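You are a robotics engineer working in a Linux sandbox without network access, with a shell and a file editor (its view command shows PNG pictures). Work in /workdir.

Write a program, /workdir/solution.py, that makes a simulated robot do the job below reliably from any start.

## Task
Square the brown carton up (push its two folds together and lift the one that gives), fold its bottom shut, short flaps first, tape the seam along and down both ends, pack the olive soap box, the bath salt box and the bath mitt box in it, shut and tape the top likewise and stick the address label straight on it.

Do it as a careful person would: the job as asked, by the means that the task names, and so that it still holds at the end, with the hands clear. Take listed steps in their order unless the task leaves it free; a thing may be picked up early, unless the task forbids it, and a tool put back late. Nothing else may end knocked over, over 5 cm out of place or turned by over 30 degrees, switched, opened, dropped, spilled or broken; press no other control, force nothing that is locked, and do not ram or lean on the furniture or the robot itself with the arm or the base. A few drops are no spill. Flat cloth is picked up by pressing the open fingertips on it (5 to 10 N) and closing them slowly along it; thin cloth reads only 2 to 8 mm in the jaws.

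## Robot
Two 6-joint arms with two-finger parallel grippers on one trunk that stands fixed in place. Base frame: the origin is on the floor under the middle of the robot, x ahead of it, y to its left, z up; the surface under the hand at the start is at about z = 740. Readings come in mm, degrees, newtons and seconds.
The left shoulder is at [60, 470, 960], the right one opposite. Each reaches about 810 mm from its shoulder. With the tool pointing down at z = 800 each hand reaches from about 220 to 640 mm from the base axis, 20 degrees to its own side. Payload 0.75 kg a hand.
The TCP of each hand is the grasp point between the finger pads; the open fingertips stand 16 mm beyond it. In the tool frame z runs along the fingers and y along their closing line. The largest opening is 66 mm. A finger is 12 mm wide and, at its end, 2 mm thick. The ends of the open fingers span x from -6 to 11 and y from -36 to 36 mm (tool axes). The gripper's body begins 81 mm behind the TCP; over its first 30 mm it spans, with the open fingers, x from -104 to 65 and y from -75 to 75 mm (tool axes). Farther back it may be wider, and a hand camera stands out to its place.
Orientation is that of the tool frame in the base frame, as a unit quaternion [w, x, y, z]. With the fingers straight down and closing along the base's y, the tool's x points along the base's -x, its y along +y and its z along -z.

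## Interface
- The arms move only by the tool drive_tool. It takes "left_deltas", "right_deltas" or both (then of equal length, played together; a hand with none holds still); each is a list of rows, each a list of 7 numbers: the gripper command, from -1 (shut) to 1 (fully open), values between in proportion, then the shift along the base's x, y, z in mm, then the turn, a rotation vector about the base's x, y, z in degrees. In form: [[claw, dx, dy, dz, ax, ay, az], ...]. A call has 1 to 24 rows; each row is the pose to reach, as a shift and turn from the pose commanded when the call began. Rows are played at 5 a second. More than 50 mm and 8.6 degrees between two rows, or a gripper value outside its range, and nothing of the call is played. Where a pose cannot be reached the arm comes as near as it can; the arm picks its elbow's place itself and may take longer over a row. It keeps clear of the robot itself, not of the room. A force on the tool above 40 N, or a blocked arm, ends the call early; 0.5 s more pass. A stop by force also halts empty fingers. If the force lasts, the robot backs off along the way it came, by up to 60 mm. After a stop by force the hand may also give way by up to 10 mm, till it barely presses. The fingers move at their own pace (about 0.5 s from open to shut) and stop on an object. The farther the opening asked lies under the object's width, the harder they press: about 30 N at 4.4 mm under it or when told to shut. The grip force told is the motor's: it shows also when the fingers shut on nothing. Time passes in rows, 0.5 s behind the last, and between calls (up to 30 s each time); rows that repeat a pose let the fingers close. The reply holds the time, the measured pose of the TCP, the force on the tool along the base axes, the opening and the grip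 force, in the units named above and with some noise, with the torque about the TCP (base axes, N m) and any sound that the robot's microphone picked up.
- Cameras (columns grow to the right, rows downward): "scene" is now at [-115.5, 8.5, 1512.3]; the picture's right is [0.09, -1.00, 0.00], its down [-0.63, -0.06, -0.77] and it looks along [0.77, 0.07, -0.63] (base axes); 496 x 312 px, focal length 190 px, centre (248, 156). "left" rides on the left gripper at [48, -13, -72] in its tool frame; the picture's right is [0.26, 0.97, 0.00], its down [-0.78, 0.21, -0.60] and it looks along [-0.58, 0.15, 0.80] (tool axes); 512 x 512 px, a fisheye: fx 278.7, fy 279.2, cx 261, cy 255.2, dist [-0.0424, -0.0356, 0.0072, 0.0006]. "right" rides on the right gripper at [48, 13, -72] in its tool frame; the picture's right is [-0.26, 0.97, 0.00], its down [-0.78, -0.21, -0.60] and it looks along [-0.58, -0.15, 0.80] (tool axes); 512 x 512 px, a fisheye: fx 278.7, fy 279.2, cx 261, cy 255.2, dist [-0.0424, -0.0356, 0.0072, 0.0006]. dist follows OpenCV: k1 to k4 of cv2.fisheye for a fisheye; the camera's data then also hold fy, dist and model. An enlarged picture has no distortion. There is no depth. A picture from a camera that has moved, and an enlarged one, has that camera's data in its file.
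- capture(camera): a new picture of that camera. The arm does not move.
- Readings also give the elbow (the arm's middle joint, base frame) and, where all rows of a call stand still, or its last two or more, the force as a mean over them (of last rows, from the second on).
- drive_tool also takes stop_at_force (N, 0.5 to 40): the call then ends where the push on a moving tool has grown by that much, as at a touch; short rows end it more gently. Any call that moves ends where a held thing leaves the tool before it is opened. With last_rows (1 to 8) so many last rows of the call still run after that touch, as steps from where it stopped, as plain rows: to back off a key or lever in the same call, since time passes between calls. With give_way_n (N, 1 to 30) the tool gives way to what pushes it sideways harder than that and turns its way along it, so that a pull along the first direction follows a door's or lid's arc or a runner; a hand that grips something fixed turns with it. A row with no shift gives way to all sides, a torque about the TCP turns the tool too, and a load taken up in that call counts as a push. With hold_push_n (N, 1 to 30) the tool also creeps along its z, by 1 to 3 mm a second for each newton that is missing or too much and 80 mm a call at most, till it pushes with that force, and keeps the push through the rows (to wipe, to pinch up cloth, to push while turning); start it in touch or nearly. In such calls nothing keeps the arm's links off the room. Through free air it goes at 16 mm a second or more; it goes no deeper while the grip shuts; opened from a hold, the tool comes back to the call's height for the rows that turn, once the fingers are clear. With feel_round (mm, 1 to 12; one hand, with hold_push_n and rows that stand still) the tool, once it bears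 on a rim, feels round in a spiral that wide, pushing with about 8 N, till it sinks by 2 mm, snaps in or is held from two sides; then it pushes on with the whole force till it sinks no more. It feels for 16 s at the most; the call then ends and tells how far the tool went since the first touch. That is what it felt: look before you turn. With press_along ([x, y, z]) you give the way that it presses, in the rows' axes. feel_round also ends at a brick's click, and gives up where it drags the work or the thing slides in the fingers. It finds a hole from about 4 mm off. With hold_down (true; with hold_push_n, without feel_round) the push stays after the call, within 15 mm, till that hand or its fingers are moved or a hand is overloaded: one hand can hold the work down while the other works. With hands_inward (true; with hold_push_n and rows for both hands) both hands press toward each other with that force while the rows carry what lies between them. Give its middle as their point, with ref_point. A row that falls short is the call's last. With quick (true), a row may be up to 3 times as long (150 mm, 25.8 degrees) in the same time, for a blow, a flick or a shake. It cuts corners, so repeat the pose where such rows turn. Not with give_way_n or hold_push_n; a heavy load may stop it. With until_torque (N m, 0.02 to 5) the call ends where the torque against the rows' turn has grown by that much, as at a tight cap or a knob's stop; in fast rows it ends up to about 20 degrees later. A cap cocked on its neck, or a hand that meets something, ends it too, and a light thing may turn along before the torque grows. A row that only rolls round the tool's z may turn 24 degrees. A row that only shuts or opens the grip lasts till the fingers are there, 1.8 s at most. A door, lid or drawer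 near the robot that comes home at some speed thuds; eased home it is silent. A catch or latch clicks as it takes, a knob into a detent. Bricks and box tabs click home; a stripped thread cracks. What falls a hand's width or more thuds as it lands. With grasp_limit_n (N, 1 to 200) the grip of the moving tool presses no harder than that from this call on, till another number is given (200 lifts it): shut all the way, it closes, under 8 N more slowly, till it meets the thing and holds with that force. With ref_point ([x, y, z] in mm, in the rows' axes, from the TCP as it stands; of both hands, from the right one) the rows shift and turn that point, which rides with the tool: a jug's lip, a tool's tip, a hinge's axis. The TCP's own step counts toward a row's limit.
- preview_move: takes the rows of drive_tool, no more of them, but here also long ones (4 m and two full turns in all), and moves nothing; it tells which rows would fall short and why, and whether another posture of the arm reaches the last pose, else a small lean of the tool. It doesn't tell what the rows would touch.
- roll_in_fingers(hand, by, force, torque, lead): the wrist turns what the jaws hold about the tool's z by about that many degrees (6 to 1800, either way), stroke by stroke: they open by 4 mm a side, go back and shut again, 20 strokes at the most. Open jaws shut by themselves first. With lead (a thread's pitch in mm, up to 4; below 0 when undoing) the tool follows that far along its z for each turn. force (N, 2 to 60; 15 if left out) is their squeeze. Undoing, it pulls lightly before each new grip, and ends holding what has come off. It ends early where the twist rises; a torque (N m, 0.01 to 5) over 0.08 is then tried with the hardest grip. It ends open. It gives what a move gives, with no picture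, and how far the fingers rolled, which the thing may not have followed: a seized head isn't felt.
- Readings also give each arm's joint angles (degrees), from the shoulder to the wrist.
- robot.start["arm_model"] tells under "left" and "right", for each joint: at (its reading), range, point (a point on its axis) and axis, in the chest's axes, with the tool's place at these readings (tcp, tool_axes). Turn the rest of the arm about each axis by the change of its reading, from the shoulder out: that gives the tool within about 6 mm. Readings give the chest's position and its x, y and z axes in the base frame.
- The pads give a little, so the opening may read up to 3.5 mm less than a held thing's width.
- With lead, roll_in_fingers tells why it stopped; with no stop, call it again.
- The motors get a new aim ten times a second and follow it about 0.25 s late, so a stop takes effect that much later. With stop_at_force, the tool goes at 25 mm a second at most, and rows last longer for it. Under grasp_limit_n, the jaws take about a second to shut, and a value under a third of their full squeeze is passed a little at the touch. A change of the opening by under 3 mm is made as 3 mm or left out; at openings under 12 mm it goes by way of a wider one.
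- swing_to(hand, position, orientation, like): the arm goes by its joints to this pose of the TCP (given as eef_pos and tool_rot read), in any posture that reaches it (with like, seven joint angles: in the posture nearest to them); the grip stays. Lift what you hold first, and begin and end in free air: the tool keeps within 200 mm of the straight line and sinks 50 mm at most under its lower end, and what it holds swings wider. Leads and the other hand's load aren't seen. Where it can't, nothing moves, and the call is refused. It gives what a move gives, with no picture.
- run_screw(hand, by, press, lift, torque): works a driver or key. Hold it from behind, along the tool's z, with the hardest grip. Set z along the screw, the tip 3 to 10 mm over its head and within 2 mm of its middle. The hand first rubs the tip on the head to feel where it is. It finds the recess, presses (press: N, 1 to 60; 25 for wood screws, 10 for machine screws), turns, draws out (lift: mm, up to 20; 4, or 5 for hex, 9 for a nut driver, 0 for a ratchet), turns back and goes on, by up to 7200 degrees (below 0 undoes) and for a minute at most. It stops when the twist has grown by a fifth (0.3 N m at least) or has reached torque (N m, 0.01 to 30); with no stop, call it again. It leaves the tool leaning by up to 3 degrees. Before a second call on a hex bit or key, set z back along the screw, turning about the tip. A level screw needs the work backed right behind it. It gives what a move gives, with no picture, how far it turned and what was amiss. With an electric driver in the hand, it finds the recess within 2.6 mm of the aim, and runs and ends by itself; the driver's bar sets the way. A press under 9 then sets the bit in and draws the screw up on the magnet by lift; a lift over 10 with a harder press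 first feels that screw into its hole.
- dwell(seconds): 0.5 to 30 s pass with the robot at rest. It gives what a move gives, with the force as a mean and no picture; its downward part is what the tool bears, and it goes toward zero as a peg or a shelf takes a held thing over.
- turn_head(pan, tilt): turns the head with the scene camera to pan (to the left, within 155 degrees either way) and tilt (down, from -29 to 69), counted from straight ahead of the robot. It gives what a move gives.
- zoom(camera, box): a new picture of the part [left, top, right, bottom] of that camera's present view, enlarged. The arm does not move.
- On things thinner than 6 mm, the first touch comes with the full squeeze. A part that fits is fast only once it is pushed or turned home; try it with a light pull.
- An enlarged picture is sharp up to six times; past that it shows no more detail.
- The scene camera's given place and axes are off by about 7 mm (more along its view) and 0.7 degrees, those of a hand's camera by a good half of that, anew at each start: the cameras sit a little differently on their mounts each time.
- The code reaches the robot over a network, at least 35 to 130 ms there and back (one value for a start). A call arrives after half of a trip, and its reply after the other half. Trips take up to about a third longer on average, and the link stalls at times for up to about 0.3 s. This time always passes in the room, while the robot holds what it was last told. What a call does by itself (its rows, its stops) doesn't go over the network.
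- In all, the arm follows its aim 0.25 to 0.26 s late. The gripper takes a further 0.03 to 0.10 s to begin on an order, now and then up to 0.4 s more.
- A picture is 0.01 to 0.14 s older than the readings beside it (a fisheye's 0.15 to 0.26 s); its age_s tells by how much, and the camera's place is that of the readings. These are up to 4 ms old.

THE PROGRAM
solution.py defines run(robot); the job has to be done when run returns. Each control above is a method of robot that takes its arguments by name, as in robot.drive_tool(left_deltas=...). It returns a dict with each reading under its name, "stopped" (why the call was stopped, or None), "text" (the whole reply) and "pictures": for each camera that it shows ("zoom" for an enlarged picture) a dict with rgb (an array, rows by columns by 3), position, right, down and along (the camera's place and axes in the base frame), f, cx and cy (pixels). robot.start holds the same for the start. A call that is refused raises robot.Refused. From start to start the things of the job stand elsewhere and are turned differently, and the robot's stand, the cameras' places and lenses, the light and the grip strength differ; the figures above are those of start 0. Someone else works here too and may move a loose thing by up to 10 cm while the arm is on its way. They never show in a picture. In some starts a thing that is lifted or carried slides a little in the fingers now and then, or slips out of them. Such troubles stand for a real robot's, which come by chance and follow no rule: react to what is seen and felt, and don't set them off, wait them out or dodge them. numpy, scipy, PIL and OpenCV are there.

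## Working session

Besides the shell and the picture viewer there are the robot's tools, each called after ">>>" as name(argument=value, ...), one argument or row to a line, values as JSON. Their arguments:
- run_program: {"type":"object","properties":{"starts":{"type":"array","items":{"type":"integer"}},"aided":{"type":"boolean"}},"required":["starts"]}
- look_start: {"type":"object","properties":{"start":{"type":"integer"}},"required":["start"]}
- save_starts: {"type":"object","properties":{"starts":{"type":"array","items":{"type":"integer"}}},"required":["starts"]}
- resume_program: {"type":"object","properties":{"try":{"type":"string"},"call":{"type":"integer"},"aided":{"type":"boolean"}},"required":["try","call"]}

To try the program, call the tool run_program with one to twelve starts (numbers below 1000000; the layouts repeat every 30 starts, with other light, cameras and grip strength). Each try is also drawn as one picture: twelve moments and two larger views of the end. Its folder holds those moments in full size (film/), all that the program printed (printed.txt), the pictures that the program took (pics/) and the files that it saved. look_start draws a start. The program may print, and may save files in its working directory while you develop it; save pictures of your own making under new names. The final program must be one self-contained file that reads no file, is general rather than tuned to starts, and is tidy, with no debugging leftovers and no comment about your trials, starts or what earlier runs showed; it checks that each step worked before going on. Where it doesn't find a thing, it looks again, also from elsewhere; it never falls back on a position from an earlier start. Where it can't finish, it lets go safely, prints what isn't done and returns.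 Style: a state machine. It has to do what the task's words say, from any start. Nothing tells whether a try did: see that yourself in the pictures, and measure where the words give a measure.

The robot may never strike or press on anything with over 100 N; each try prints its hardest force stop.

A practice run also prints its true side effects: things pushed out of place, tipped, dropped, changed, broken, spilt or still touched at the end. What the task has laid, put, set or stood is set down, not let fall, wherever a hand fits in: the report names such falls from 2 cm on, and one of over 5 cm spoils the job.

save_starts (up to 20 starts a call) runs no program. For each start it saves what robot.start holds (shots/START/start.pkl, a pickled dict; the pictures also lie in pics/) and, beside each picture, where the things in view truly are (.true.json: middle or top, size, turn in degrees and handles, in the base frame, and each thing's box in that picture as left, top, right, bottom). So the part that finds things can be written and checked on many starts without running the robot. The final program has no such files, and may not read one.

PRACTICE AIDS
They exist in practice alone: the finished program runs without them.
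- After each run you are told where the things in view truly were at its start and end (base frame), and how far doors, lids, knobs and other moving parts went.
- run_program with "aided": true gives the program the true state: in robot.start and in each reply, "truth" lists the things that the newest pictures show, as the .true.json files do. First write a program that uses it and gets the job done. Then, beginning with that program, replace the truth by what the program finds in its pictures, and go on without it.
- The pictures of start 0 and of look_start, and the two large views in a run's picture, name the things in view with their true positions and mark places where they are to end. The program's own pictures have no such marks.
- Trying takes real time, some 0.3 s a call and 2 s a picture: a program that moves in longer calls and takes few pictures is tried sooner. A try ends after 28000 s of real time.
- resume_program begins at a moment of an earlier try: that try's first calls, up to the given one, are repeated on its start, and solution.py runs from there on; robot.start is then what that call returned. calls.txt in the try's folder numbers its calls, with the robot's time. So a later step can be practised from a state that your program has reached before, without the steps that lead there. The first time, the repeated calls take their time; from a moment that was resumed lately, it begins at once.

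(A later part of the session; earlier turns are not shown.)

```bash
cd /workdir; cat src/a_base.py
```

```text
"""Squares a flat carton, tapes its bottom, packs three boxes, tapes its top and labels it.

Millimetres, degrees and newtons throughout, in the robot's base frame.
"""
import itertools
import math
import re
from collections import Counter
from contextlib import suppress
from dataclasses import dataclass, field, replace
from functools import cached_property

import cv2
import numpy as np
from scipy.optimize import least_squares
from scipy.spatial.transform import Rotation

# ---------------------------------------------------------------- geometry

EX, EY, EZ = np.eye(3)
LEFT, RIGHT = "left", "right"


class Trouble(Exception):
    """A step cannot be done as things stand."""


def vec(*values):
    return np.array(values, float)


def norm(v):
    return float(np.linalg.norm(v))


def unit(v):
    return np.asarray(v, float) / norm(v)


def sin(angle):
    return math.sin(math.radians(angle))


def cos(angle):
    return math.cos(math.radians(angle))


def heading(angle):
    return vec(cos(angle), sin(angle), 0)


def bearing(v):
    return math.degrees(math.atan2(v[1], v[0]))


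def wrap(angle, period=360.0):
    return (angle + period / 2) % period - period / 2


def turn_by(rotvec):
    return Rotation.from_rotvec(rotvec, degrees=True).as_matrix()


def turn(axis, angle):
    return turn_by(unit(axis) * angle)


def turn_between(start, end):
    return Rotation.from_matrix(end @ start.T).as_rotvec(degrees=True)


def tool(azimuth, tilt, roll=0.0):
    """Fingers down, their tips swung out by tilt toward azimuth, rolled about themselves."""
    return turn(EZ, azimuth) @ turn(EY, 180 - tilt) @ turn(EZ, roll)


def tool_along(fingers, closing):
    z = unit(fingers)
    y = unit(closing - z * (z @ closing))
    return np.column_stack([np.cross(y, z), y, z])


def tool_leaning(direction, lean, sideways=0.0, closing=None):
    """Fingers down, their tips swung by lean along direction and by sideways to the left of it."""
    left = np.cross(EZ, direction)
    fingers = (sin(lean) * direction - cos(lean) * EZ) * cos(sideways) + sin(sideways) * left
    return tool_along(fingers, direction * cos(lean) + EZ * sin(lean) if closing is None else closing)


def rolled(rot, angle):
    return rot @ turn(EZ, angle)


def wrench(force, lever=(0, 0, 0)):
    return np.concatenate([force, np.cross(lever, force)])


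# ---------------------------------------------------------------- arms

TABLE = 740.0
TIP = 16.0
OPENING = 66.0
SHUT, OPEN = -1.0, 1.0
UPPER_ARM, FOREARM, ELBOW_OFFSET = 305.9, 300.0, 11.31
PAD_MIDDLE = vec(3.3, 0, 0)
HAND = vec(0, 0, 199.7) + PAD_MIDDLE
JOINT_LOW, JOINT_HIGH = vec(-175, -102, 14, -172, -103, -172), vec(175, 69, 176, 172, 124, 172)
JOINT_STIFFNESS = vec(55, 265, 227, 25, 110, 10) * math.radians(1) * 1000
JOINT_STEP = vec(7, 7, 10, 14, 10, 16)
EASY_BEND, LEAST_BEND = 54.0, 36.0
MAX_ROWS = 24
NO_LOAD = np.zeros(6)
TRUNK_EDGE_X, TRUNK_EDGE_Z = 167.0, 825.0
HAND_BALLS = np.array([(0, 40, -72, 55), (0, -40, -72, 55), (-91, 0, -108, 39), (0, 0, -152, 58), (0, 0, -195, 44)])
HAND_CORNERS = np.array([(x, side * y, z) for x, y in ((-104, 22), (-28, 66), (28, 66), (65, 26)) for side in (-1, 1) for z in (-81, -100, -120)])


def hand_balls(aim):
    return aim.pos + (HAND_BALLS[:, :3] - PAD_MIDDLE) @ aim.rot.T


def trunk_gap(aim):
    beyond = np.maximum(hand_balls(aim)[:, [0, 2]] - (TRUNK_EDGE_X, TRUNK_EDGE_Z), 0)
    return np.min(np.hypot(*beyond.T) - HAND_BALLS[:, 3])


def hand_gap(one, other):
    distances = np.linalg.norm(hand_balls(one)[:, None] - hand_balls(other), axis=2)
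    return np.min(distances - HAND_BALLS[:, 3:] - HAND_BALLS[:, 3])


def jaws(width):
    return float(np.clip(2 * width / OPENING - 1, SHUT, OPEN))


@dataclass
class Aim:
    """A waypoint: TCP pose, grip and the wrench that the hand exerts. None keeps the last value."""
    pos: np.ndarray = None
    rot: np.ndarray = None
    grip: float = None
    load: np.ndarray = None

    def after(self, last):
        pairs = zip(vars(self).values(), vars(last).values())
        return Aim(*(old if new is None else new for new, old in pairs))

    def toward(self, other, share):
        return Aim(self.pos + share * (other.pos - self.pos),
                   turn_by(share * turn_between(self.rot, other.rot)) @ self.rot,
                   other.grip, self.load + share * (other.load - self.load))


def filled_in(aims, last):
    """The aims, with more between those that lie far apart."""
    for i, aim in enumerate(aims):
        aim = aim.after(last)
        count = math.ceil(max(norm(aim.pos - last.pos) / 50, norm(turn_between(last.rot, aim.rot)) / 15)) if i else 1
        yield from (last.toward(aim, j / count) for j in range(1, count))
        yield (last := aim)


def tip_at(point, rot, force=(0, 0, 0), grip=None):
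    """Aim that puts the fingertips at point, where they exert force."""
    lever = TIP * rot[:, 2]
    return Aim(point - lever, rot, grip, wrench(np.asarray(force, float), lever))


class Arm:
    """Kinematics of one arm, and the commands that make up for its sag, friction and softness.

    Poses and joint angles are the true ones, which lie by offset off those that the robot reads.
    """

    def __init__(self, side):
        self.side = side
        self.sign = 1 if side == RIGHT else -1
        self.shoulder = vec(60, -470 * self.sign, 960)
        self.pos = self.rot = self.joints = self.width = self.reading = None
        self.aim = self.planned = self.commanded = self.sent = None
        self.offset, self.drag, self.trim = np.zeros((3, 6))
        self.trunk_due = 6.0

    def read(self, reply):
        w, x, y, z = reply[self.side + "_tool_rot"]
        self.reading = (np.array(reply[self.side + "_eef_pos"], float), Rotation.from_quat([x, y, z, w]).as_matrix(),
                        np.delete(np.array(reply[self.side + "_joint angles"], float), 2))
        self.width = reply[self.side + "_width"]
        self.pos, self.rot, self.joints = self.true_state(self.reading, self.offset)

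    def true_state(self, reading, offset):
        pos, rot, q = reading
        (read_pos, read_rot), (true_pos, true_rot) = self.chain(q)[:2], self.chain(q + offset)[:2]
        return pos + rot @ PAD_MIDDLE + true_pos - read_pos, true_rot @ read_rot.T @ rot, q + offset

    def as_read(self, q):
        return Aim(*self.chain(q - self.offset)[:2])

    def as_sent(self, q):
        read = self.as_read(q)
        return read.pos - read.rot @ PAD_MIDDLE, read.rot

    def nearest_press(self, rot, force):
        """Least x at which the trunk lets the fingertips come down on the table and press there."""
        return next((x for x in range(340, 380, 3)
                     if self.least_bend([tip_at(vec(x - 24, -20, TABLE + 22), rot), tip_at(vec(x, -20, TABLE), rot, -force * EZ)])), 380)

    def adopt_reading(self, grip):
        self.aim = Aim(self.pos, self.rot, grip, NO_LOAD)
        self.planned = self.commanded = self.joints
        self.sent = self.reading[:2]

    def set_offset(self, offset):
        change, self.offset = offset - self.offset, offset
        self.planned, self.commanded = self.planned + change, self.commanded + change
        self.aim = Aim(*self.chain(self.planned)[:2]).after(self.aim)
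        self.pos, self.rot, self.joints = self.true_state(self.reading, offset)

    @property
    def tip(self):
        return self.pos + TIP * self.rot[:, 2]

    @property
    def lag(self):
        return self.aim.pos - self.pos

    def chain(self, q):
        """TCP position and rotation, and each joint's axis and a point on it."""
        base = turn(EZ, self.sign * q[0])
        out, across = base[:, 0], base[:, 1]
        rise, pitch = 90 - ELBOW_OFFSET - q[1], 90 - q[1] - q[2]
        elbow = self.shoulder + UPPER_ARM * (out * cos(rise) + EZ * sin(rise))
        forearm = base @ turn(EY, -pitch) @ turn(EX, self.sign * q[3])
        wrist = elbow + FOREARM * forearm[:, 0]
        rot = forearm @ turn(EY, q[4] + 90) @ turn(EZ, self.sign * q[5])
        axes = np.array([self.sign * EZ, across, across, self.sign * forearm[:, 0], forearm[:, 1],
                         self.sign * rot[:, 2]])
        points = np.array([self.shoulder, self.shoulder, elbow, wrist, wrist, wrist])
        return wrist + rot @ HAND, rot, axes, points

    def solve(self, pos, rot, near=None, flex_sign=1):
        """Joint angles for a pose, or None; the wrist is bent as it is in near, or else by flex_sign."""
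        reach = pos - rot @ HAND - self.shoulder
        span = norm(reach)
        if not 60 < span < UPPER_ARM + FOREARM - 1:
            return None
        lift = math.acos((UPPER_ARM ** 2 + span ** 2 - FOREARM ** 2) / (2 * UPPER_ARM * span))
        bend = math.acos((UPPER_ARM ** 2 + FOREARM ** 2 - span ** 2) / (2 * UPPER_ARM * FOREARM))
        rise = math.degrees(math.asin(reach[2] / span) + lift)
        pitch = rise - 180 + math.degrees(bend)
        local = (turn(EZ, bearing(reach)) @ turn(EY, -pitch)).T @ rot
        options = []
        for side in (flex_sign, -flex_sign):
            flex = side * math.degrees(math.acos(np.clip(local[0, 2], -1, 1)))
            twist = math.degrees(math.atan2(side * local[1, 2], -side * local[2, 2]))
            roll = bearing(((turn(EX, twist) @ turn(EY, flex + 90)).T @ local)[:, 0])
            options.append(vec(self.sign * bearing(reach), 90 - ELBOW_OFFSET - rise,
                               rise + ELBOW_OFFSET - pitch, self.sign * twist, flex, self.sign * roll))
        q = options[0] if near is None else min(options, key=lambda o: abs(wrap(o[3] - near[3])))
        return q if np.all((JOINT_LOW < q - self.offset) & (q - self.offset < JOINT_HIGH)) else None

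    def least_bend(self, aims, flex_sign=1, beside=None):
        """How far the elbow stays bent along aims; 0 if they cannot be followed, or not beside (other arm, its joint angles).

        The robot keeps its hands off itself by its readings, so there has to be room by these as well as in truth.
        """
        others = [(Aim(*beside[0].chain(beside[1])[:2]), beside[0].as_read(beside[1]))] if beside else []
        near, least = None, 180.0
        for aim in filled_in(aims, self.aim):
            q = self.solve(aim.pos, aim.rot, near, flex_sign)
            if q is None or (near is not None and (np.abs(q - near).max() > 60 or q[4] * near[4] < 0)):
                return 0.0
            read, angles = self.as_read(q), q - self.offset
            if min(abs(q[4]), abs(angles[4])) < 7 or max(abs(angles[[3, 5]])) > 167:
                return 0.0
            if min(trunk_gap(aim) + 4, trunk_gap(self.as_read(q + self.yielding(q, aim.load)))) < self.trunk_due or any(
                    min(hand_gap(aim, other) + 8, hand_gap(read, other_read)) < 4 for other, other_read in others):
                return 0.0
            near, least = q, min(least, q[2])
        return least

    def joint_line(self, q):
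        """Aims along the joints' straight way to q; None if that straightens the wrist, dips or nears the trunk."""
        line = [Aim(*self.chain(joints)[:2]) for joints in np.linspace(self.joints, q, math.ceil(np.abs(q - self.joints).max() / 8) + 2)]
        lowest = min(line[0].pos[2], line[-1].pos[2]) - 25
        if q[4] * self.joints[4] > 0 and all(aim.pos[2] > lowest and trunk_gap(aim) > 15 for aim in line[1:-1]):
            return line[1:]

    def halfway(self, aim, q):
        """A high pose on the way to aim, with the wrist turned half the way to q, and its joint angles; or None."""
        middle = (self.joints + q) / 2
        pos, rot = self.chain(middle)[:2]
        height = max(self.pos[2], aim.pos[2], pos[2]) + 30
        for spot in ((self.pos + aim.pos) / 2 + 30 * EX, pos):
            via = replace(aim, pos=np.append(spot[:2], height), rot=rot)
            if (joints := self.solve(via.pos, rot, middle)) is not None:
                return via, joints

    def yielding(self, q, load):
        """How far the joints give under a load."""
        pos, _, axes, points = self.chain(q)
        return (np.cross(axes, pos - points) @ load[:3] + axes @ load[3:]) / JOINT_STIFFNESS

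    def sag_and_friction(self, q):
        _, rot, axes, _ = self.chain(q)
        z, x = axes @ np.cross(EZ, rot[:, 2]), axes @ np.cross(EZ, rot[:, 0])
        upper, fore = sin(q[1] + ELBOW_OFFSET), sin(q[1] + q[2])
        sag = vec(0, 0.948 * upper + 0.78 * fore + 0.132 * z[2] - 0.168, 0.228 * fore + 0.138 * z[2] + 0.168,
                  0.468 * z[3] - 0.048 * x[3] - 0.03, 0.14 * z[4] - 0.077 * x[4] - 0.017, -0.17 * x[5] - 0.02)
        friction = vec(0.13, 0.216 + 0.519 * abs(sag[1]), 0.42, 0.15 + 0.19 * abs(sag[3]), 0.23, 0.14)
        return sag, 0.9 * friction

    def advance(self, aim, q=None):
        """Take aim as the next one, and return the joint angles to command for it."""
        q = self.solve(aim.pos, aim.rot, self.planned) if q is None else q
        if q is None:
            raise Trouble(f"the {self.side} arm cannot reach {np.round(aim.pos)}")
        loaded = q + self.yielding(q, aim.load)
        travel = loaded - self.planned - self.yielding(self.planned, self.aim.load)
        self.drag = np.clip(self.drag + travel / 0.08, -1, 1)
        self.aim, self.planned = aim, q
        sag, friction = self.sag_and_friction(q)
        return loaded - sag + friction * self.drag + self.trim

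    def is_one_row(self, start, end):
        start, end = self.as_read(start), self.as_read(end)
        return norm(end.pos - start.pos) < 45 and norm(turn_between(start.rot, end.rot)) < 7.8

    def deltas(self, rows):
        """Rows of joint angles and grip, in the form that drive_tool takes."""
        (pos, rot), poses = self.sent, [self.as_sent(row[:6]) for row in rows]
        self.commanded, self.sent = rows[-1][:6], poses[-1]
        return [[float(row[6]), *(p - pos).tolist(), *turn_between(rot, r).tolist()] for row, (p, r) in zip(rows, poses)]

    def correct(self):
        """Learn from where the joints have come to rest."""
        q = self.solve(self.pos, self.rot, self.planned)
        error = self.planned - (self.joints if q is None else q)
        for j in np.flatnonzero(np.abs(error) > 0.05):
            if error[j] * self.drag[j] > 0 and abs(self.drag[j]) > 0.5:
                self.trim[j] += np.clip(error[j], -1.5, 1.5)
            else:
                self.drag[j] = 0.8 * np.sign(error[j])


def sample(track, time):
    index = min(max(math.ceil(time - 1e-9), 1), len(track) - 1)
    share = np.clip(index - time, 0, 1)
    return np.append(track[index, :6] + share * (track[index - 1, :6] - track[index, :6]), track[index, 6])


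def eased(tracks, start, end, care):
    """Times along the arms' tracks for one call. A straight elbow that starts abruptly reads as a blow."""
    times = [start, start]
    while times[-1] < end and len(times) < MAX_ROWS + 2:
        rate = 1 / care
        for arm, track in tracks.items():
            before, here, ahead = (sample(track, t)[:6] for t in (times[-2], times[-1], times[-1] + 1))
            step = np.abs(ahead - here) + 1e-9
            speed = max((here[2] - before[2]) * np.sign(ahead[2] - here[2]), 0)
            top_speed = np.interp(here[2], (45, 60, 75, 100), (1.2, 2.4, 4.5, 10)) / care
            rate = min(rate, min(speed + top_speed / 2, top_speed) / step[2], np.min(JOINT_STEP / step))
        while not all(arm.is_one_row(*(sample(track, t)[:6] for t in (times[-1], times[-1] + rate))) for arm, track in tracks.items()):
            rate *= 0.7
        times.append(min(times[-1] + rate, end))
    return times[2:]


class Rig:
    """Both arms of the robot."""

    def __init__(self, robot):
        self.robot = robot
        self.left, self.right = Arm(LEFT), Arm(RIGHT)
        self.rips = 0
        self.read(robot.start)
        for arm in self.arms:
            arm.adopt_reading(jaws(arm.width))

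    @property
    def arms(self):
        return self.left, self.right

    def read(self, reply):
        for arm in self.arms:
            arm.read(reply)
        self.rips += len(re.findall(r"\brip\b", reply["text"]))
        return reply

    def wait(self, seconds):
        parts = math.ceil(seconds / 30)
        for _ in range(parts):
            self.read(self.robot.dwell(seconds=seconds / parts))

    def swing(self, arm, aim, flex_sign=1):
        """Through free air, by the joints."""
        aim = replace(aim.after(arm.aim), grip=arm.aim.grip)
        q = arm.solve(aim.pos, aim.rot, flex_sign=flex_sign)
        if q is None:
            raise Trouble(f"the {arm.side} arm cannot reach {np.round(aim.pos)}")
        self.swing_joints(arm, aim, q)

    def swing_joints(self, arm, aim, q, splits=2):
        """A swing for which the robot finds no way is driven row by row if it stays high, or else made in two halves."""
        arm.trim = np.zeros(6)
        arm.commanded = arm.advance(aim, q)
        arm.sent = pos, rot = arm.as_sent(arm.commanded)
        x, y, z, w = Rotation.from_matrix(rot).as_quat().tolist()
        try:
            stopped = self.read(self.robot.swing_to(hand=arm.side, position=pos.tolist(), orientation=[w, x, y, z],
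                                                    like=np.insert(q - arm.offset, 2, 0).tolist()))["stopped"]
        except self.robot.Refused as refusal:
            stopped = str(refusal)
            arm.adopt_reading(aim.grip)
            print("  refused", arm.joints, q)
            if line := arm.joint_line(q):
                return self.go(arm, *line, aim, swivel=7)
            if splits and (halfway := arm.halfway(aim, q)):
                self.swing_joints(arm, *halfway, splits - 1)
                return self.swing_joints(arm, aim, q, splits - 1)
        if stopped:
            self.give_up(stopped)

    def move(self, routes, step=28.0, swivel=6.0, pause=0, **options):
        """Drive the arms along their waypoints together, in rows of at most step and swivel."""
        routes = {arm: route if isinstance(route, list) else [route] for arm, route in routes.items()}
        rows = {arm: [] for arm in routes}
        for i in range(max(map(len, routes.values()))):
            legs = {arm: (arm.aim, route[min(i, len(route) - 1)].after(arm.aim)) for arm, route in routes.items()}
            count = max(max(norm(b.pos - a.pos) / step, norm(turn_between(a.rot, b.rot)) / swivel,
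                            norm(b.load[:3] - a.load[:3]) / 4, 1) for a, b in legs.values())
            count = math.ceil(count - 1e-6)
            for arm, (a, b) in legs.items():
                for j in range(count):
                    rows[arm].append(np.append(arm.advance(a.toward(b, (j + 1) / count)), b.grip))
        self.play({arm: poses + poses[-1:] * pause for arm, poses in rows.items()}, options)

    def play(self, rows, options, care=1):
        """Send rows of joint angles and grip. After a stop by force, go on more gently, twice at most."""
        tracks = {arm: np.array([np.append(arm.commanded, track[0][6]), *track]) for arm, track in rows.items()}
        end, now = len(next(iter(rows.values()))), 0.0
        while now < end:
            times = eased(tracks, now, end, care)
            deltas = {arm.side + "_deltas": arm.deltas([sample(track, t) for t in times]) for arm, track in tracks.items()}
            reply = self.read(self.robot.drive_tool(**deltas, **options))
            forced = re.search(r"row (\d+).*the force on the tool passed", reply["stopped"] or "")
            if forced and care < 4:
                return self.play(self.remainder(tracks, max(int(times[int(forced[1]) - 1]) - 2, 0)), options, 2 * care)
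            for arm in tracks:
                arm.trunk_due += 3 * bool(re.search(arm.side + " hand out of reach.*body", reply["text"]))
            if reply["stopped"] or "out of reach" in reply["text"]:
                self.give_up(reply["stopped"] or "out of reach")
            now = times[-1]

    def remainder(self, tracks, first):
        """Rows that lead both arms from where they were stopped back onto their tracks."""
        count, rows = len(next(iter(tracks.values()))) - first, {}
        for arm in self.arms:
            rest = tracks[arm][first:] if arm in tracks else np.tile(np.append(arm.commanded, arm.aim.grip), (count, 1))
            rows[arm] = [*np.linspace(np.append(arm.joints, rest[0, 6]), rest[0], 4)[1:-1], *rest]
            arm.commanded, arm.sent = arm.joints, arm.reading[:2]
        return rows

    def give_up(self, reason):
        for arm in self.arms:
            arm.adopt_reading(arm.aim.grip)
        raise Trouble(f"a move was stopped ({reason})")

    def go(self, arm, *route, **options):
        self.move({arm: list(route)}, **options)

    def shift(self, arm, offset, **options):
        self.go(arm, Aim(arm.aim.pos + offset), **options)

    def grip(self, arm, grip, **options):
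        self.go(arm, Aim(grip=grip), pause=4, **options)

    def settle(self, *arms, tolerance=1.0):
        for rounds in range(4):
            astray = [arm for arm in arms if norm(arm.lag) > tolerance]
            if not astray:
                return
            for arm in astray:
                if norm(arm.lag) < 14:
                    arm.correct()
                elif rounds:
                    self.give_up("something is in the way")
            self.move({arm: Aim() for arm in astray})

    def lower(self, arms, most, step=3.0):
        """Sink till the hands, or what they hold, are borne; tells whether it came to that."""
        for _ in range(math.ceil(most / step)):
            before = [arm.pos[2] for arm in arms]
            self.move({arm: Aim(arm.aim.pos - step * EZ) for arm in arms}, pause=1)
            if any(z - arm.pos[2] < 0.35 * step and arm.lag[2] < -3.5 for z, arm in zip(before, arms)):
                return True
        return False

    def press(self, arm, force):
        """Push with the fingertips from where they are."""
        self.go(arm, tip_at(arm.pos + TIP * arm.aim.rot[:, 2], arm.aim.rot, force))

    def relax(self, *arms):
        self.move({arm: Aim(load=NO_LOAD) for arm in arms})
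```

```bash
cd /workdir; sed -n 1,470p src/c_job.py
```

```text
# ---------------------------------------------------------------- the job

PARKED = {LEFT: vec(250, 650, 1100), RIGHT: vec(250, -650, 1100)}
# Fingertips, azimuth, tilt and roll of the right hand and the way that its wrist is bent; the left one mirrors them.
SHOWN_POSES = (((390, -260, 940), (70, 30, -10), 1), ((330, -120, 870), (110, 35, 100), 1), ((340, 30, 870), (130, 35, 100), 1),
               ((410, -20, 940), (80, 55, 100), 1), ((340, 20, 870), (130, 45, 180), 1), ((420, -210, 870), (120, 35, -170), 1),
               ((390, -170, 880), (50, 60, 10), 1), ((360, -240, 940), (80, 45, -100), 1), ((420, -250, 940), (60, 60, 180), -1),
               ((420, -150, 870), (120, 20, 160), -1))
TASKS = ("square the carton up", "fold the bottom shut", "tape the bottom", *(f"pack the {kind.name}" for kind in BOXES),
         "fold the top shut", "tape the top", "stick the label on")
END_NAMES = {BOTTOM: "bottom", TOP: "top"}
MOST_TRIES = {"slide_flat": 9, "raise_flap": 8, "fold_short_flaps": 6, "fold_near_flap": 7, "take_gun": 7, "place_carton": 6, "recover": 8, "review_squaring": 8, "review_flaps": 6, "give_up": 1}
SPRING_BACK, OVER_SQUARE, LEAST_SQUARE, LEAST_FOLD = 54.0, 138.0, 80.0, 35.0
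CREASE_TORQUE, PIN_FORCE = 240.0, 18.0
TAPE_END, TAPE_PRESS, MOST_PIVOT = 55.0, 8.0, 13.0
# Pressed on a wall, the gun gives toward the far flap by about so much.
WALL_DRIFT = 6.0
# The roller runs ahead by so much for each millimetre that the gun's handle pries the jaws apart.
HANDLE, PRYING = 22.0, 15.0
SQUEEZE, SQUEEZE_OFFSET = 6.5, 29.0
GRIP_DEPTH, BOX_SQUEEZE, BOX_WEIGHT = 13.0, 12.0, 1.5
PICK_TILTS = [(3, 0), (12, 0), (20, 0), (10, 8), (20, 8), (30, 0), (30, 8), (10, 16), (20, 16), (30, 16), (40, 8), (20, 24), (35, 24)]
LABEL_PITCHES, LABEL_ASIDES = (33, 42, 25, 50, 58), (18, 10, 25, 5, 0, 32)
CARRY_TILTS = [(3, 0), (8, 5), (12, 10), (16, 15), (20, 20), (26, 25)]


def choose(arm, routes, beside=None, easy=EASY_BEND, flex_sign=1):
    """The first route that the arm follows with ease, or else the one that stretches it least."""
    best, most = None, LEAST_BEND
    for route in routes:
        bend = arm.least_bend(route, flex_sign, beside)
        if bend >= easy:
            return route
        if bend > most:
            best, most = route, bend
    if best is None:
        raise Trouble(f"the work is out of the {arm.side} arm's reach")
    return best


def is_parked(arm):
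    return norm(arm.aim.pos - PARKED[arm.side]) < 30


def crease_force(bend, radius):
    return CREASE_TORQUE / radius * float(np.clip(bend / SPRING_BACK, 0, 1))


def pitched(direction, pitch, bank, away):
    """Fingers down, their tips swung by pitch along direction and by bank to the side that lies toward away."""
    return turn(direction, bank * np.sign(np.cross(EZ, direction) @ away)) @ tool(bearing(direction), pitch)


def between(start, end, share, height=0.0):
    """Turn and new middle of a carton on its way from start to end."""
    return (turn_by(share * turn_between(start.axes, end.axes)),
            start.middle + share * (end.middle - start.middle) + height * EZ)


class Job:
    """The state machine: each state is a method that does one step, checks it and names the next."""

    def __init__(self, robot):
        self.rig = Rig(robot)
        self.left, self.right = self.rig.arms
        self.eye = Eye(self.rig)
        self.carton = self.lane = self.gun = self.held = self.way_back = self.label_grasp = self.label_sign = None
        self.end = BOTTOM
        self.to_do, self.doubtful = list(TASKS), []
        self.roller_trim = np.zeros(3)
        self.tries = Counter()
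        self.state = self.review = "calibrate"

    def step(self):
        state = self.state
        self.tries[state, len(self.to_do)] += 1
        try:
            if self.attempt > MOST_TRIES.get(state, 4):
                self.state = "give_up"
            else:
                self.state = getattr(self, state)()
        except (Trouble, self.rig.robot.Refused) as trouble:
            print(f"{state.replace('_', ' ')}: {trouble}")
            self.state = None if state == "give_up" else "recover"

    @property
    def attempt(self):
        return self.tries[self.state, len(self.to_do)]

    @property
    def boxes_left(self):
        return [kind for kind in BOXES if f"pack the {kind.name}" in self.to_do]

    def tick(self, task):
        if task in self.to_do:
            self.to_do.remove(task)

    # ------------------------------------------------------------ when something goes wrong

    def let_go(self):
        """Put down what is held, and take both hands out of the way."""
        rig, (held, arms) = self.rig, self.held or (None, ())
        if held == "gun" and self.right.width > 10:
            with suppress(Trouble):
                self.clear_gun()
            self.lay_gun_down()
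        elif held == "label":
            rig.grip(self.right, jaws(10))
        elif held == "box" and self.left.width > 10:
            rig.go(self.left, Aim(np.append(self.left.pos[:2], max(self.left.pos[2], self.way_back[0].pos[2]))), *self.way_back, step=14)
            rig.grip(self.left, OPEN, grasp_limit_n=200)
        elif held == "carton":
            if len(arms) > 1 or arms[0].width > 0.8:
                rig.lower(arms, min(arm.tip[2] for arm in arms) - TABLE - 25, step=6)
            rig.move({arm: Aim(grip=jaws(arm.width + 20), load=NO_LOAD) for arm in arms}, pause=4)
        self.held = None
        rig.move({arm: Aim(load=NO_LOAD) for arm in rig.arms}, grasp_limit_n=200)
        for arm in rig.arms:
            if not is_parked(arm):
                for up in (970 - arm.tip[2], 60, 0) * int(arm.tip[2] < 1100):
                    with suppress(Trouble):
                        self.withdraw(arm, 60, max(up, 0))
                        break
        self.park(*rig.arms)

    def recover(self):
        self.let_go()
        return self.review

    def give_up(self):
        print("Not done: " + ", ".join(self.doubtful + self.to_do))
        self.let_go()

    def lying_guesses(self):
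        lying = replace(self.carton, origin=(TABLE + CARD) * EZ, axes=turn(EZ, -90))
        return [replace(lying, shear=shear).moved(self.carton.middle, 0) for shear in (2, 38, 90)]

    def review_squaring(self):
        """Go on from how the carton lies or stands."""
        standing = replace(self.carton, shear=90).standing(self.carton.middle, WORK_HEADING, bottom_up=True)
        self.carton = self.eye.likeliest([*self.lying_guesses(), standing])
        self.carton = self.eye.carton(self.carton, BACK_BOTTOM)
        if self.carton.shear < 10:
            return "slide_flat"
        return "place_carton" if not self.carton.lying else "stand_up" if self.carton.shear > LEAST_SQUARE else "make_room"

    def review_flaps(self):
        """Go on from how far the flaps are folded."""
        near, far = (self.flap_toward(side * self.seam[2]) for side in (-1, 1))
        raised = -40.0 * (far == BACK_BOTTOM)
        guesses = [self.carton.with_flaps({**dict.fromkeys(self.short_flaps, short), near: near_angle, far: far_angle})
                   for short, near_angle, far_angle in ((0, 0, raised), (65, 0, raised), (87, 50, raised), (87, 50, 50), (90, 90, 90))]
        self.carton = self.eye.likeliest(guesses + self.lying_guesses() * (self.end == BOTTOM), near, far)
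        if self.carton.lying:
            self.review = "review_squaring"
            return self.review
        if self.carton.flaps[far] > LEAST_FOLD:
            return "take_gun"
        if self.carton.flaps[near] > LEAST_FOLD:
            return "fold_near_flap"
        self.carton = self.eye.carton(self.carton, *self.short_flaps)
        return "place_carton"

    def review_taping(self):
        """Go on from where the carton stands, be its flaps down or sprung up."""
        self.carton = self.eye.likeliest([self.carton.with_flaps(dict.fromkeys(self.long_flaps, angle)) for angle in (50.0, 90.0)])
        return "take_gun"

    def review_turn(self):
        """Go on from which end of the carton is up."""
        spot, direction = self.carton.middle, bearing(self.seam[1])
        self.carton = self.eye.likeliest([self.carton.standing(spot, direction, bottom_up) for bottom_up in (True, False)])
        self.end = TOP if self.carton.axes[2, 1] > 0 else BOTTOM
        return "place_carton" if self.end == TOP else "turn_over"

    def review_packing(self):
        """Go on from which boxes are in the carton."""
        self.carton = self.eye.likeliest([self.carton])
        for kind in self.boxes_left:
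            if self.eye.shows_inside(self.carton, kind):
                self.tick(f"pack the {kind.name}")
        return "place_carton"

    # ------------------------------------------------------------ moves that several states use

    def park(self, *arms):
        for arm in arms:
            if not is_parked(arm):
                self.rig.swing(arm, Aim(PARKED[arm.side], tool(0, 0), load=NO_LOAD))

    def hover(self, arm, aim, height=110.0):
        """Swing in above aim, as high as the arm reaches."""
        options = [replace(aim, pos=aim.pos + EZ * height * share) for share in (1, 0.8, 0.6, 0.4, 0.2)]
        self.rig.swing(arm, max(options, key=lambda above: min(arm.least_bend([above, aim]), EASY_BEND)))

    def arrive(self, arm, aim, height=110.0):
        self.hover(arm, aim, height)
        self.rig.go(arm, aim)

    def withdraw(self, arm, back, up):
        """Draw the hand back along its fingers and up, less far up where the arm would be stretched."""
        rig = self.rig
        away = arm.aim.pos - back * arm.aim.rot[:, 2]
        homeward = unit((arm.shoulder - away) * (1, 1, 0))
        rig.go(arm, *choose(arm, ([Aim(arm.aim.pos - 25 * arm.aim.rot[:, 2] + 8 * EZ + inward / 4 * homeward, load=NO_LOAD),
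                                   Aim(away + up * EZ + inward * homeward)]
                                  for inward in (0, 15, 30, 45, 60)), flex_sign=1 if arm.planned[4] > 0 else -1), step=14)

    def touch_down(self, arm, point, rot, table=False):
        """Lower the shut fingertips onto a level face at point; returns the height that they read there."""
        self.rig.go(arm, tip_at(point + 9 * EZ, rot), tip_at(point + 5 * EZ, rot))
        if not self.rig.lower([arm], 21):
            raise Trouble("the fingers found no surface")
        if table and abs(arm.tip[2] - TABLE) < 7:
            self.eye.note_touch(arm, TABLE + 0.5)
        return arm.tip[2]

    def stand_back(self, expected, *flaps):
        """Take the hands out of the view, and see how the carton has come to stand."""
        self.carton = expected
        self.park(*self.rig.arms)
        self.carton = self.eye.carton(expected, *flaps)

    def confirm_carton(self):
        """Look once more with the hands poised: someone may have moved the carton meanwhile."""
        seen, _ = self.eye.nearest(self.carton)
        if not seen.is_near(self.carton, 12, 6):
            self.carton = seen
            raise Trouble("the carton is not where it was")

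    # ------------------------------------------------------------ squaring up

    def calibrate(self):
        """Each hand shows its open fingers to the head camera in several postures."""
        self.park(self.left, self.right)
        self.eye.face(0)
        for arm in self.rig.arms:
            for point, (azimuth, tilt, roll), flex_sign in SHOWN_POSES:
                self.rig.swing(arm, tip_at(vec(*point) * (1, arm.sign, 1), tool(arm.sign * azimuth, tilt, arm.sign * roll)), flex_sign)
                self.eye.sight_hand(arm)
            self.park(arm)
        if min(self.eye.calibrate()) < 10:
            raise Trouble("the fingers are not plain to see")
        return "survey"

    def survey(self):
        self.review = "survey"
        self.lane = self.eye.lane(self.left.nearest_press(tool(0, 44, 90), PIN_FORCE))
        self.carton = self.eye.flat_carton()
        self.review = "review_squaring"
        return "slide_flat"

    def slide_flat(self):
        """Draw the flat carton to where both hands can work on it."""
        rig, carton, goal = self.rig, self.carton, self.lane.flat_place(self.carton)
        if goal is None or self.attempt % 4 == 0:
            return "raise_flap"
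        routes = {}
        for arm, along in ((self.left, -35), (self.right, 175)):
            spot = carton.point(along, 0, 8)
            path = [middle + spin @ (spot - carton.middle)
                    for spin, middle in (between(carton, goal, share) for share in np.linspace(0, 1, 6))]
            toward = bearing(path[3] - arm.shoulder)
            routes[arm] = choose(arm, ([tip_at(p, tool(toward, tilt, 90), grip=SHUT) for p in path]
                                        for tilt in (12, 22, 32, 40, 46)))
        for arm, route in routes.items():
            self.arrive(arm, replace(route[0], pos=route[0].pos + 20 * EZ))
            self.confirm_carton()
            drop = self.touch_down(arm, route[0].pos + TIP * route[0].rot[:, 2], route[0].rot) - TABLE - 11.5
            pull = 3 * unit(route[-1].pos - route[0].pos)
            routes[arm] = [replace(aim, pos=aim.pos + drop * EZ, load=wrench(min(i, 1) * pull - 7 * EZ))
                           for i, aim in enumerate(route)]
        rig.move(routes, step=8, pause=2)
        rig.relax(*rig.arms)
        rig.move({arm: Aim(arm.pos + 70 * EZ) for arm in rig.arms})
        self.stand_back(replace(goal, flaps=carton.flaps))
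        return "slide_flat"

    def bend_flap(self, goal, push, ajar):
        """Hold the flat carton down and bend its upper bottom flap up: by its edge, or from below if it is ajar."""
        rig, left, right, carton = self.rig, self.left, self.right, self.carton
        _, v, _ = carton.axes.T
        hold, = choose(right, ([tip_at(spot, tool(bearing(spot - right.shoulder) + 25, tilt), grip=SHUT)]
                               for spot in (carton.point(along, 5, 20) for along in (80, 110, 140))
                               for tilt in (35, 42, 48, 54)))
        self.arrive(right, hold)
        self.confirm_carton()
        self.touch_down(right, hold.pos + TIP * hold.rot[:, 2] - 11.5 * EZ, hold.rot)
        rig.press(right, -23 * EZ)

        hinge = carton.point(60, -HEIGHT / 2, 0)
        beside = hinge - (FLAP + 14) * v - CARD * EZ
        rot = choose(left, ([tip_at(point, tool(bearing(v) + aside, tilt, roll)) for point in (beside, beside + 90 * EZ, hinge + FLAP * EZ)]
                            for roll in (90, -90) for aside in (0, -15, -30, -42, -54) for tilt in (44, 38, 32)))[0].rot

        def arc(angle, radius, inward=0.0, onward=0.0):
            out, on = sin(angle) * EZ - cos(angle) * v, sin(angle) * v + cos(angle) * EZ
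            return tip_at(hinge + 5.6 * EZ + radius * out, rot, onward * on - inward * out)

        self.arrive(left, tip_at(beside + 18 * EZ, rot, grip=SHUT))
        if ajar:
            rig.go(left, arc(8, FLAP + 12), arc(12, FLAP - 8), step=5)
        else:
            hinge[2] = self.touch_down(left, beside + 1.4 * EZ, rot, table=True) - 1.4
            rig.go(left, tip_at(hinge - (FLAP + 12) * v + 8 * EZ, rot), step=4)
            rig.settle(left, tolerance=1.5)
            rig.go(left, tip_at(hinge - (FLAP - 6) * v + 8 * EZ, rot), tip_at(hinge - (FLAP - 6) * v + 8 * EZ, rot, 3 * v),
                   tip_at(hinge - (FLAP - 6) * v + 3.6 * EZ, rot, 3 * v), step=3)
            hinge += v * ((left.tip - hinge) @ v + FLAP - 1)
        rig.go(left, *(arc(a, FLAP - 5, 4, min(push, a / 4)) for a in (6, 15, 25, 35, 45, 60, 75, goal)[2 * ajar:]), step=4)
        rig.go(left, *(arc(a, FLAP - 9) for a in (75, 60, 45, 30)), step=7)
        rig.go(left, arc(25, FLAP + 16))
        rig.relax(right)
        rig.move({right: Aim(right.aim.pos + 90 * EZ), left: Aim(left.aim.pos + 60 * EZ)})
        self.stand_back(carton.with_flaps({BACK_BOTTOM: -41.0}), BACK_BOTTOM)

    def raise_flap(self):
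        """Bare the lower bottom flap, by which the carton can then be pinned."""
        if self.eye.is_raised(self.carton, BACK_BOTTOM):
            return "open_carton" if self.carton.flaps[BACK_BOTTOM] < -LEAST_FOLD else "raise_flap_further"
        self.bend_flap(90, 4, ajar=False)
        return "raise_flap"

    def raise_flap_further(self):
        self.bend_flap(102, 7, ajar=True)
        return "open_carton"

    def shear(self, goal, hold=0):
        """Pin the front flap, push the right fold toward the left one and lift it, till the walls stand at goal."""
        rig, left, right, carton = self.rig, self.left, self.right, self.carton
        u, v, _ = carton.axes.T
        flat = carton.shear < 10
        spot = carton.point(62 if flat else 5, -HEIGHT / 2 - FLAP + 10, 1.4)

        def pinning(rot):
            upright = turn(np.cross(EZ, v), 7) @ rot
            return [tip_at(spot - 24 * v + 90 * EZ, rot), tip_at(spot - 24 * v + 22 * EZ, rot, grip=SHUT), tip_at(spot, rot, -PIN_FORCE * EZ),
                    tip_at(spot + 5 * EZ, rot, grip=jaws(12)), tip_at(spot + 5 * EZ - 16 * v, upright),
                    tip_at(spot + 22 * EZ - 24 * v, upright), tip_at(spot + 232 * EZ - 34 * v, upright)]

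        def overhang(rot):
            """How far the hand reaches over the fingertips, where the raised flap has to pass."""
            return max(((HAND_CORNERS - TIP * EZ) @ rot.T @ v).max(), -18) * flat

        rots = [tool(bearing(v) + aside, tilt, roll) for roll in (90, -90) for aside in (0, -12, -22, -32, -42, -52, -60) for tilt in (47, 44, 41, 38)]
        before = choose(left, map(pinning, sorted(rots, key=overhang)), easy=48 if flat else EASY_BEND)[1]
        print("  pin", round(spot[0]), round(overhang(before.rot)))
        self.arrive(left, before)
        self.confirm_carton()
        spot[2] = self.touch_down(left, spot, before.rot)
        rig.press(left, -PIN_FORCE * EZ)

        hinge = carton.point(LENGTH / 2, -34 if flat else -20, 0)

        def arc(angle, radius, inward=0.0, onward=0.0):
            out, on = cos(angle) * u + sin(angle) * EZ, cos(angle) * EZ - sin(angle) * u
            toward = np.interp(angle, (10, 90), (bearing(-u), bearing(hinge - right.shoulder) + 15))
            rot = tool(toward, np.interp(angle, (2, 12, 60, 140), (7, 18, 35, 55) if flat else (42, 42, 42, 55)), 90)
            return tip_at(hinge + radius * out, rot, onward * on - inward * out, SHUT)

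        push = 7 + 2 * self.attempt

        def lift(angle):
            if not flat:
                return arc(angle - np.interp(angle, (50, 80), (5, 2)), WIDTH - 12, np.interp(angle, (25, 70), (2, 0)), 3)
            radius, inward, onward = (np.interp(angle, (25, 70), ends) for ends in ((WIDTH, WIDTH - 12), (push, 0), (2, 3)))
            return arc(angle - np.interp(angle, (0, 60), (0, 2)), radius, inward, onward)

        def braced(route, pin=left.aim.load):
            return {right: route, left: [Aim(load=pin + wrench(0.4 * flat * max(-aim.load[:3] @ u - 3, 0) * u)) for aim in route]}

        if flat:
            start = arc(0, WIDTH + 13)
            self.arrive(right, replace(start, pos=start.pos + 10 * EZ))
            hinge[2] = self.touch_down(right, hinge + (WIDTH + 13) * u - CARD * EZ, start.rot, table=True) + CARD
            rig.go(right, arc(0.4, WIDTH + 12), step=4)
            rig.settle(right)
            rig.go(right, arc(0.4, WIDTH), arc(0.4, WIDTH, 6), step=4)
            hinge += u * np.clip((right.tip - hinge) @ u - WIDTH - 2, -10, 10)
            rig.move(braced([arc(0.4, WIDTH, push), lift(5), lift(10)]), step=4)
        else:
            self.arrive(right, arc(carton.shear - 12, WIDTH + 24 if carton.shear < 60 else WIDTH - 12))
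            rig.go(right, arc(carton.shear - 11, WIDTH - 12), step=8)
        rig.move(braced([lift(a) for a in np.linspace(max(carton.shear, 10), goal, 12)[1:]]), step=7, pause=2)
        if hold:
            rig.wait(hold)
        note(self, "pushed")
        rest = goal - SPRING_BACK
        rig.go(right, *(arc(a, WIDTH - 10) for a in np.linspace(goal, rest - 14, 6)[1:]), arc(rest - 14, WIDTH + 25), step=14)
        rig.relax(left)
        *_, loosened, drawn, clear, high = pinning(before.rot)
        rig.go(left, loosened, pause=2)
        rig.go(left, drawn, clear, step=8)
        rig.move({right: Aim(right.aim.pos + 70 * EZ), left: high})
        if flat:
            self.eye.calibrate()
        self.stand_back(replace(carton, shear=rest), BACK_BOTTOM)

    def open_carton(self):
        self.shear(98)
        if self.carton.shear < 20:
            raise Trouble("the carton has stayed flat")
        return "make_room"

    def carry_by_flap(self, flap, goal, lift):
        """Take the carton by a long flap and set it down as goal."""
        rig, left, carton = self.rig, self.left, self.carton
        hinge, along, out, normal = carton.flap_frame(flap)
        u = unit(along) * np.sign(along @ (hinge - left.shoulder))
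        hinge = hinge + u * ((carton.middle - hinge) @ u)

        def route(splay, aside):
            rot = tool_along(-out * cos(splay) + u * sin(splay), normal)
            point = hinge + 45 * out - aside * u

            def carried(share, height):
                spin, middle = between(carton, goal, share, height)
                return Aim(middle + spin @ (point - carton.middle), spin @ rot, SHUT)

            return [Aim(point - 55 * rot[:, 2], rot, jaws(46), NO_LOAD), Aim(point),
                    *(carried(share, lift) for share in np.linspace(0, 1, 7)), carried(1, min(lift, 8)), carried(1, -2)]

        before, grasp, *carried = choose(left, (route(splay, aside) for aside in (0, 25, 50)
                                                         for splay in (15, 8, 25, 0, 35)))
        self.arrive(left, before, 70)
        self.confirm_carton()
        rig.go(left, grasp, step=14)
        rig.grip(left, SHUT)
        if not 0.8 < left.width < 8:
            raise Trouble("the flap is not between the fingers")
        self.held = "carton", [left]
        rig.go(left, *carried[:-2], step=18, swivel=5)
        note(self, "carried")
        rig.go(left, *carried[-2:], step=6)
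        rig.grip(left, jaws(30))
        self.held = None
        rig.shift(left, -55 * left.aim.rot[:, 2], step=14)

    def make_room(self):
        goal = replace(self.carton, origin=self.lane.squaring_place(), axes=turn(EZ, -90))
        if self.carton.is_near(goal, 15 * self.attempt, 5 * self.attempt):
            return "square"
        self.carry_by_flap(BACK_BOTTOM, goal, 25)
        self.rig.shift(self.left, 40 * EZ)
        self.stand_back(goal)
        return "make_room"

    def square(self):
        self.shear(OVER_SQUARE, hold=28)
        return "stand_up" if self.carton.shear > LEAST_SQUARE else "make_room"

    def stand_up(self):
        self.tick("square the carton up")
        goal = self.carton.standing(*self.lane.taping_place(), bottom_up=True)
        self.carry_by_flap(BACK_BOTTOM, goal, 70)
        self.stand_back(goal, BACK_BOTTOM)
        return "place_carton"

    def place_carton(self):
        """Slide the standing carton by its far flap to where the next step is within reach."""
        packing = self.end == TOP and self.boxes_left
        self.review = "review_packing" if packing else "review_flaps"
        spot, direction = self.lane.packing_place() if self.end == TOP else self.lane.taping_place()
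        _, run, across = self.seam
        goal = self.carton.moved(spot, wrap(direction - bearing(run), 180))
        if self.carton.is_near(goal, 10 + 4 * self.attempt, 4 + 2 * self.attempt):
            return "take_box" if packing else "fold_short_flaps"
        self.carry_by_flap(self.flap_toward(across), goal, 2)
```

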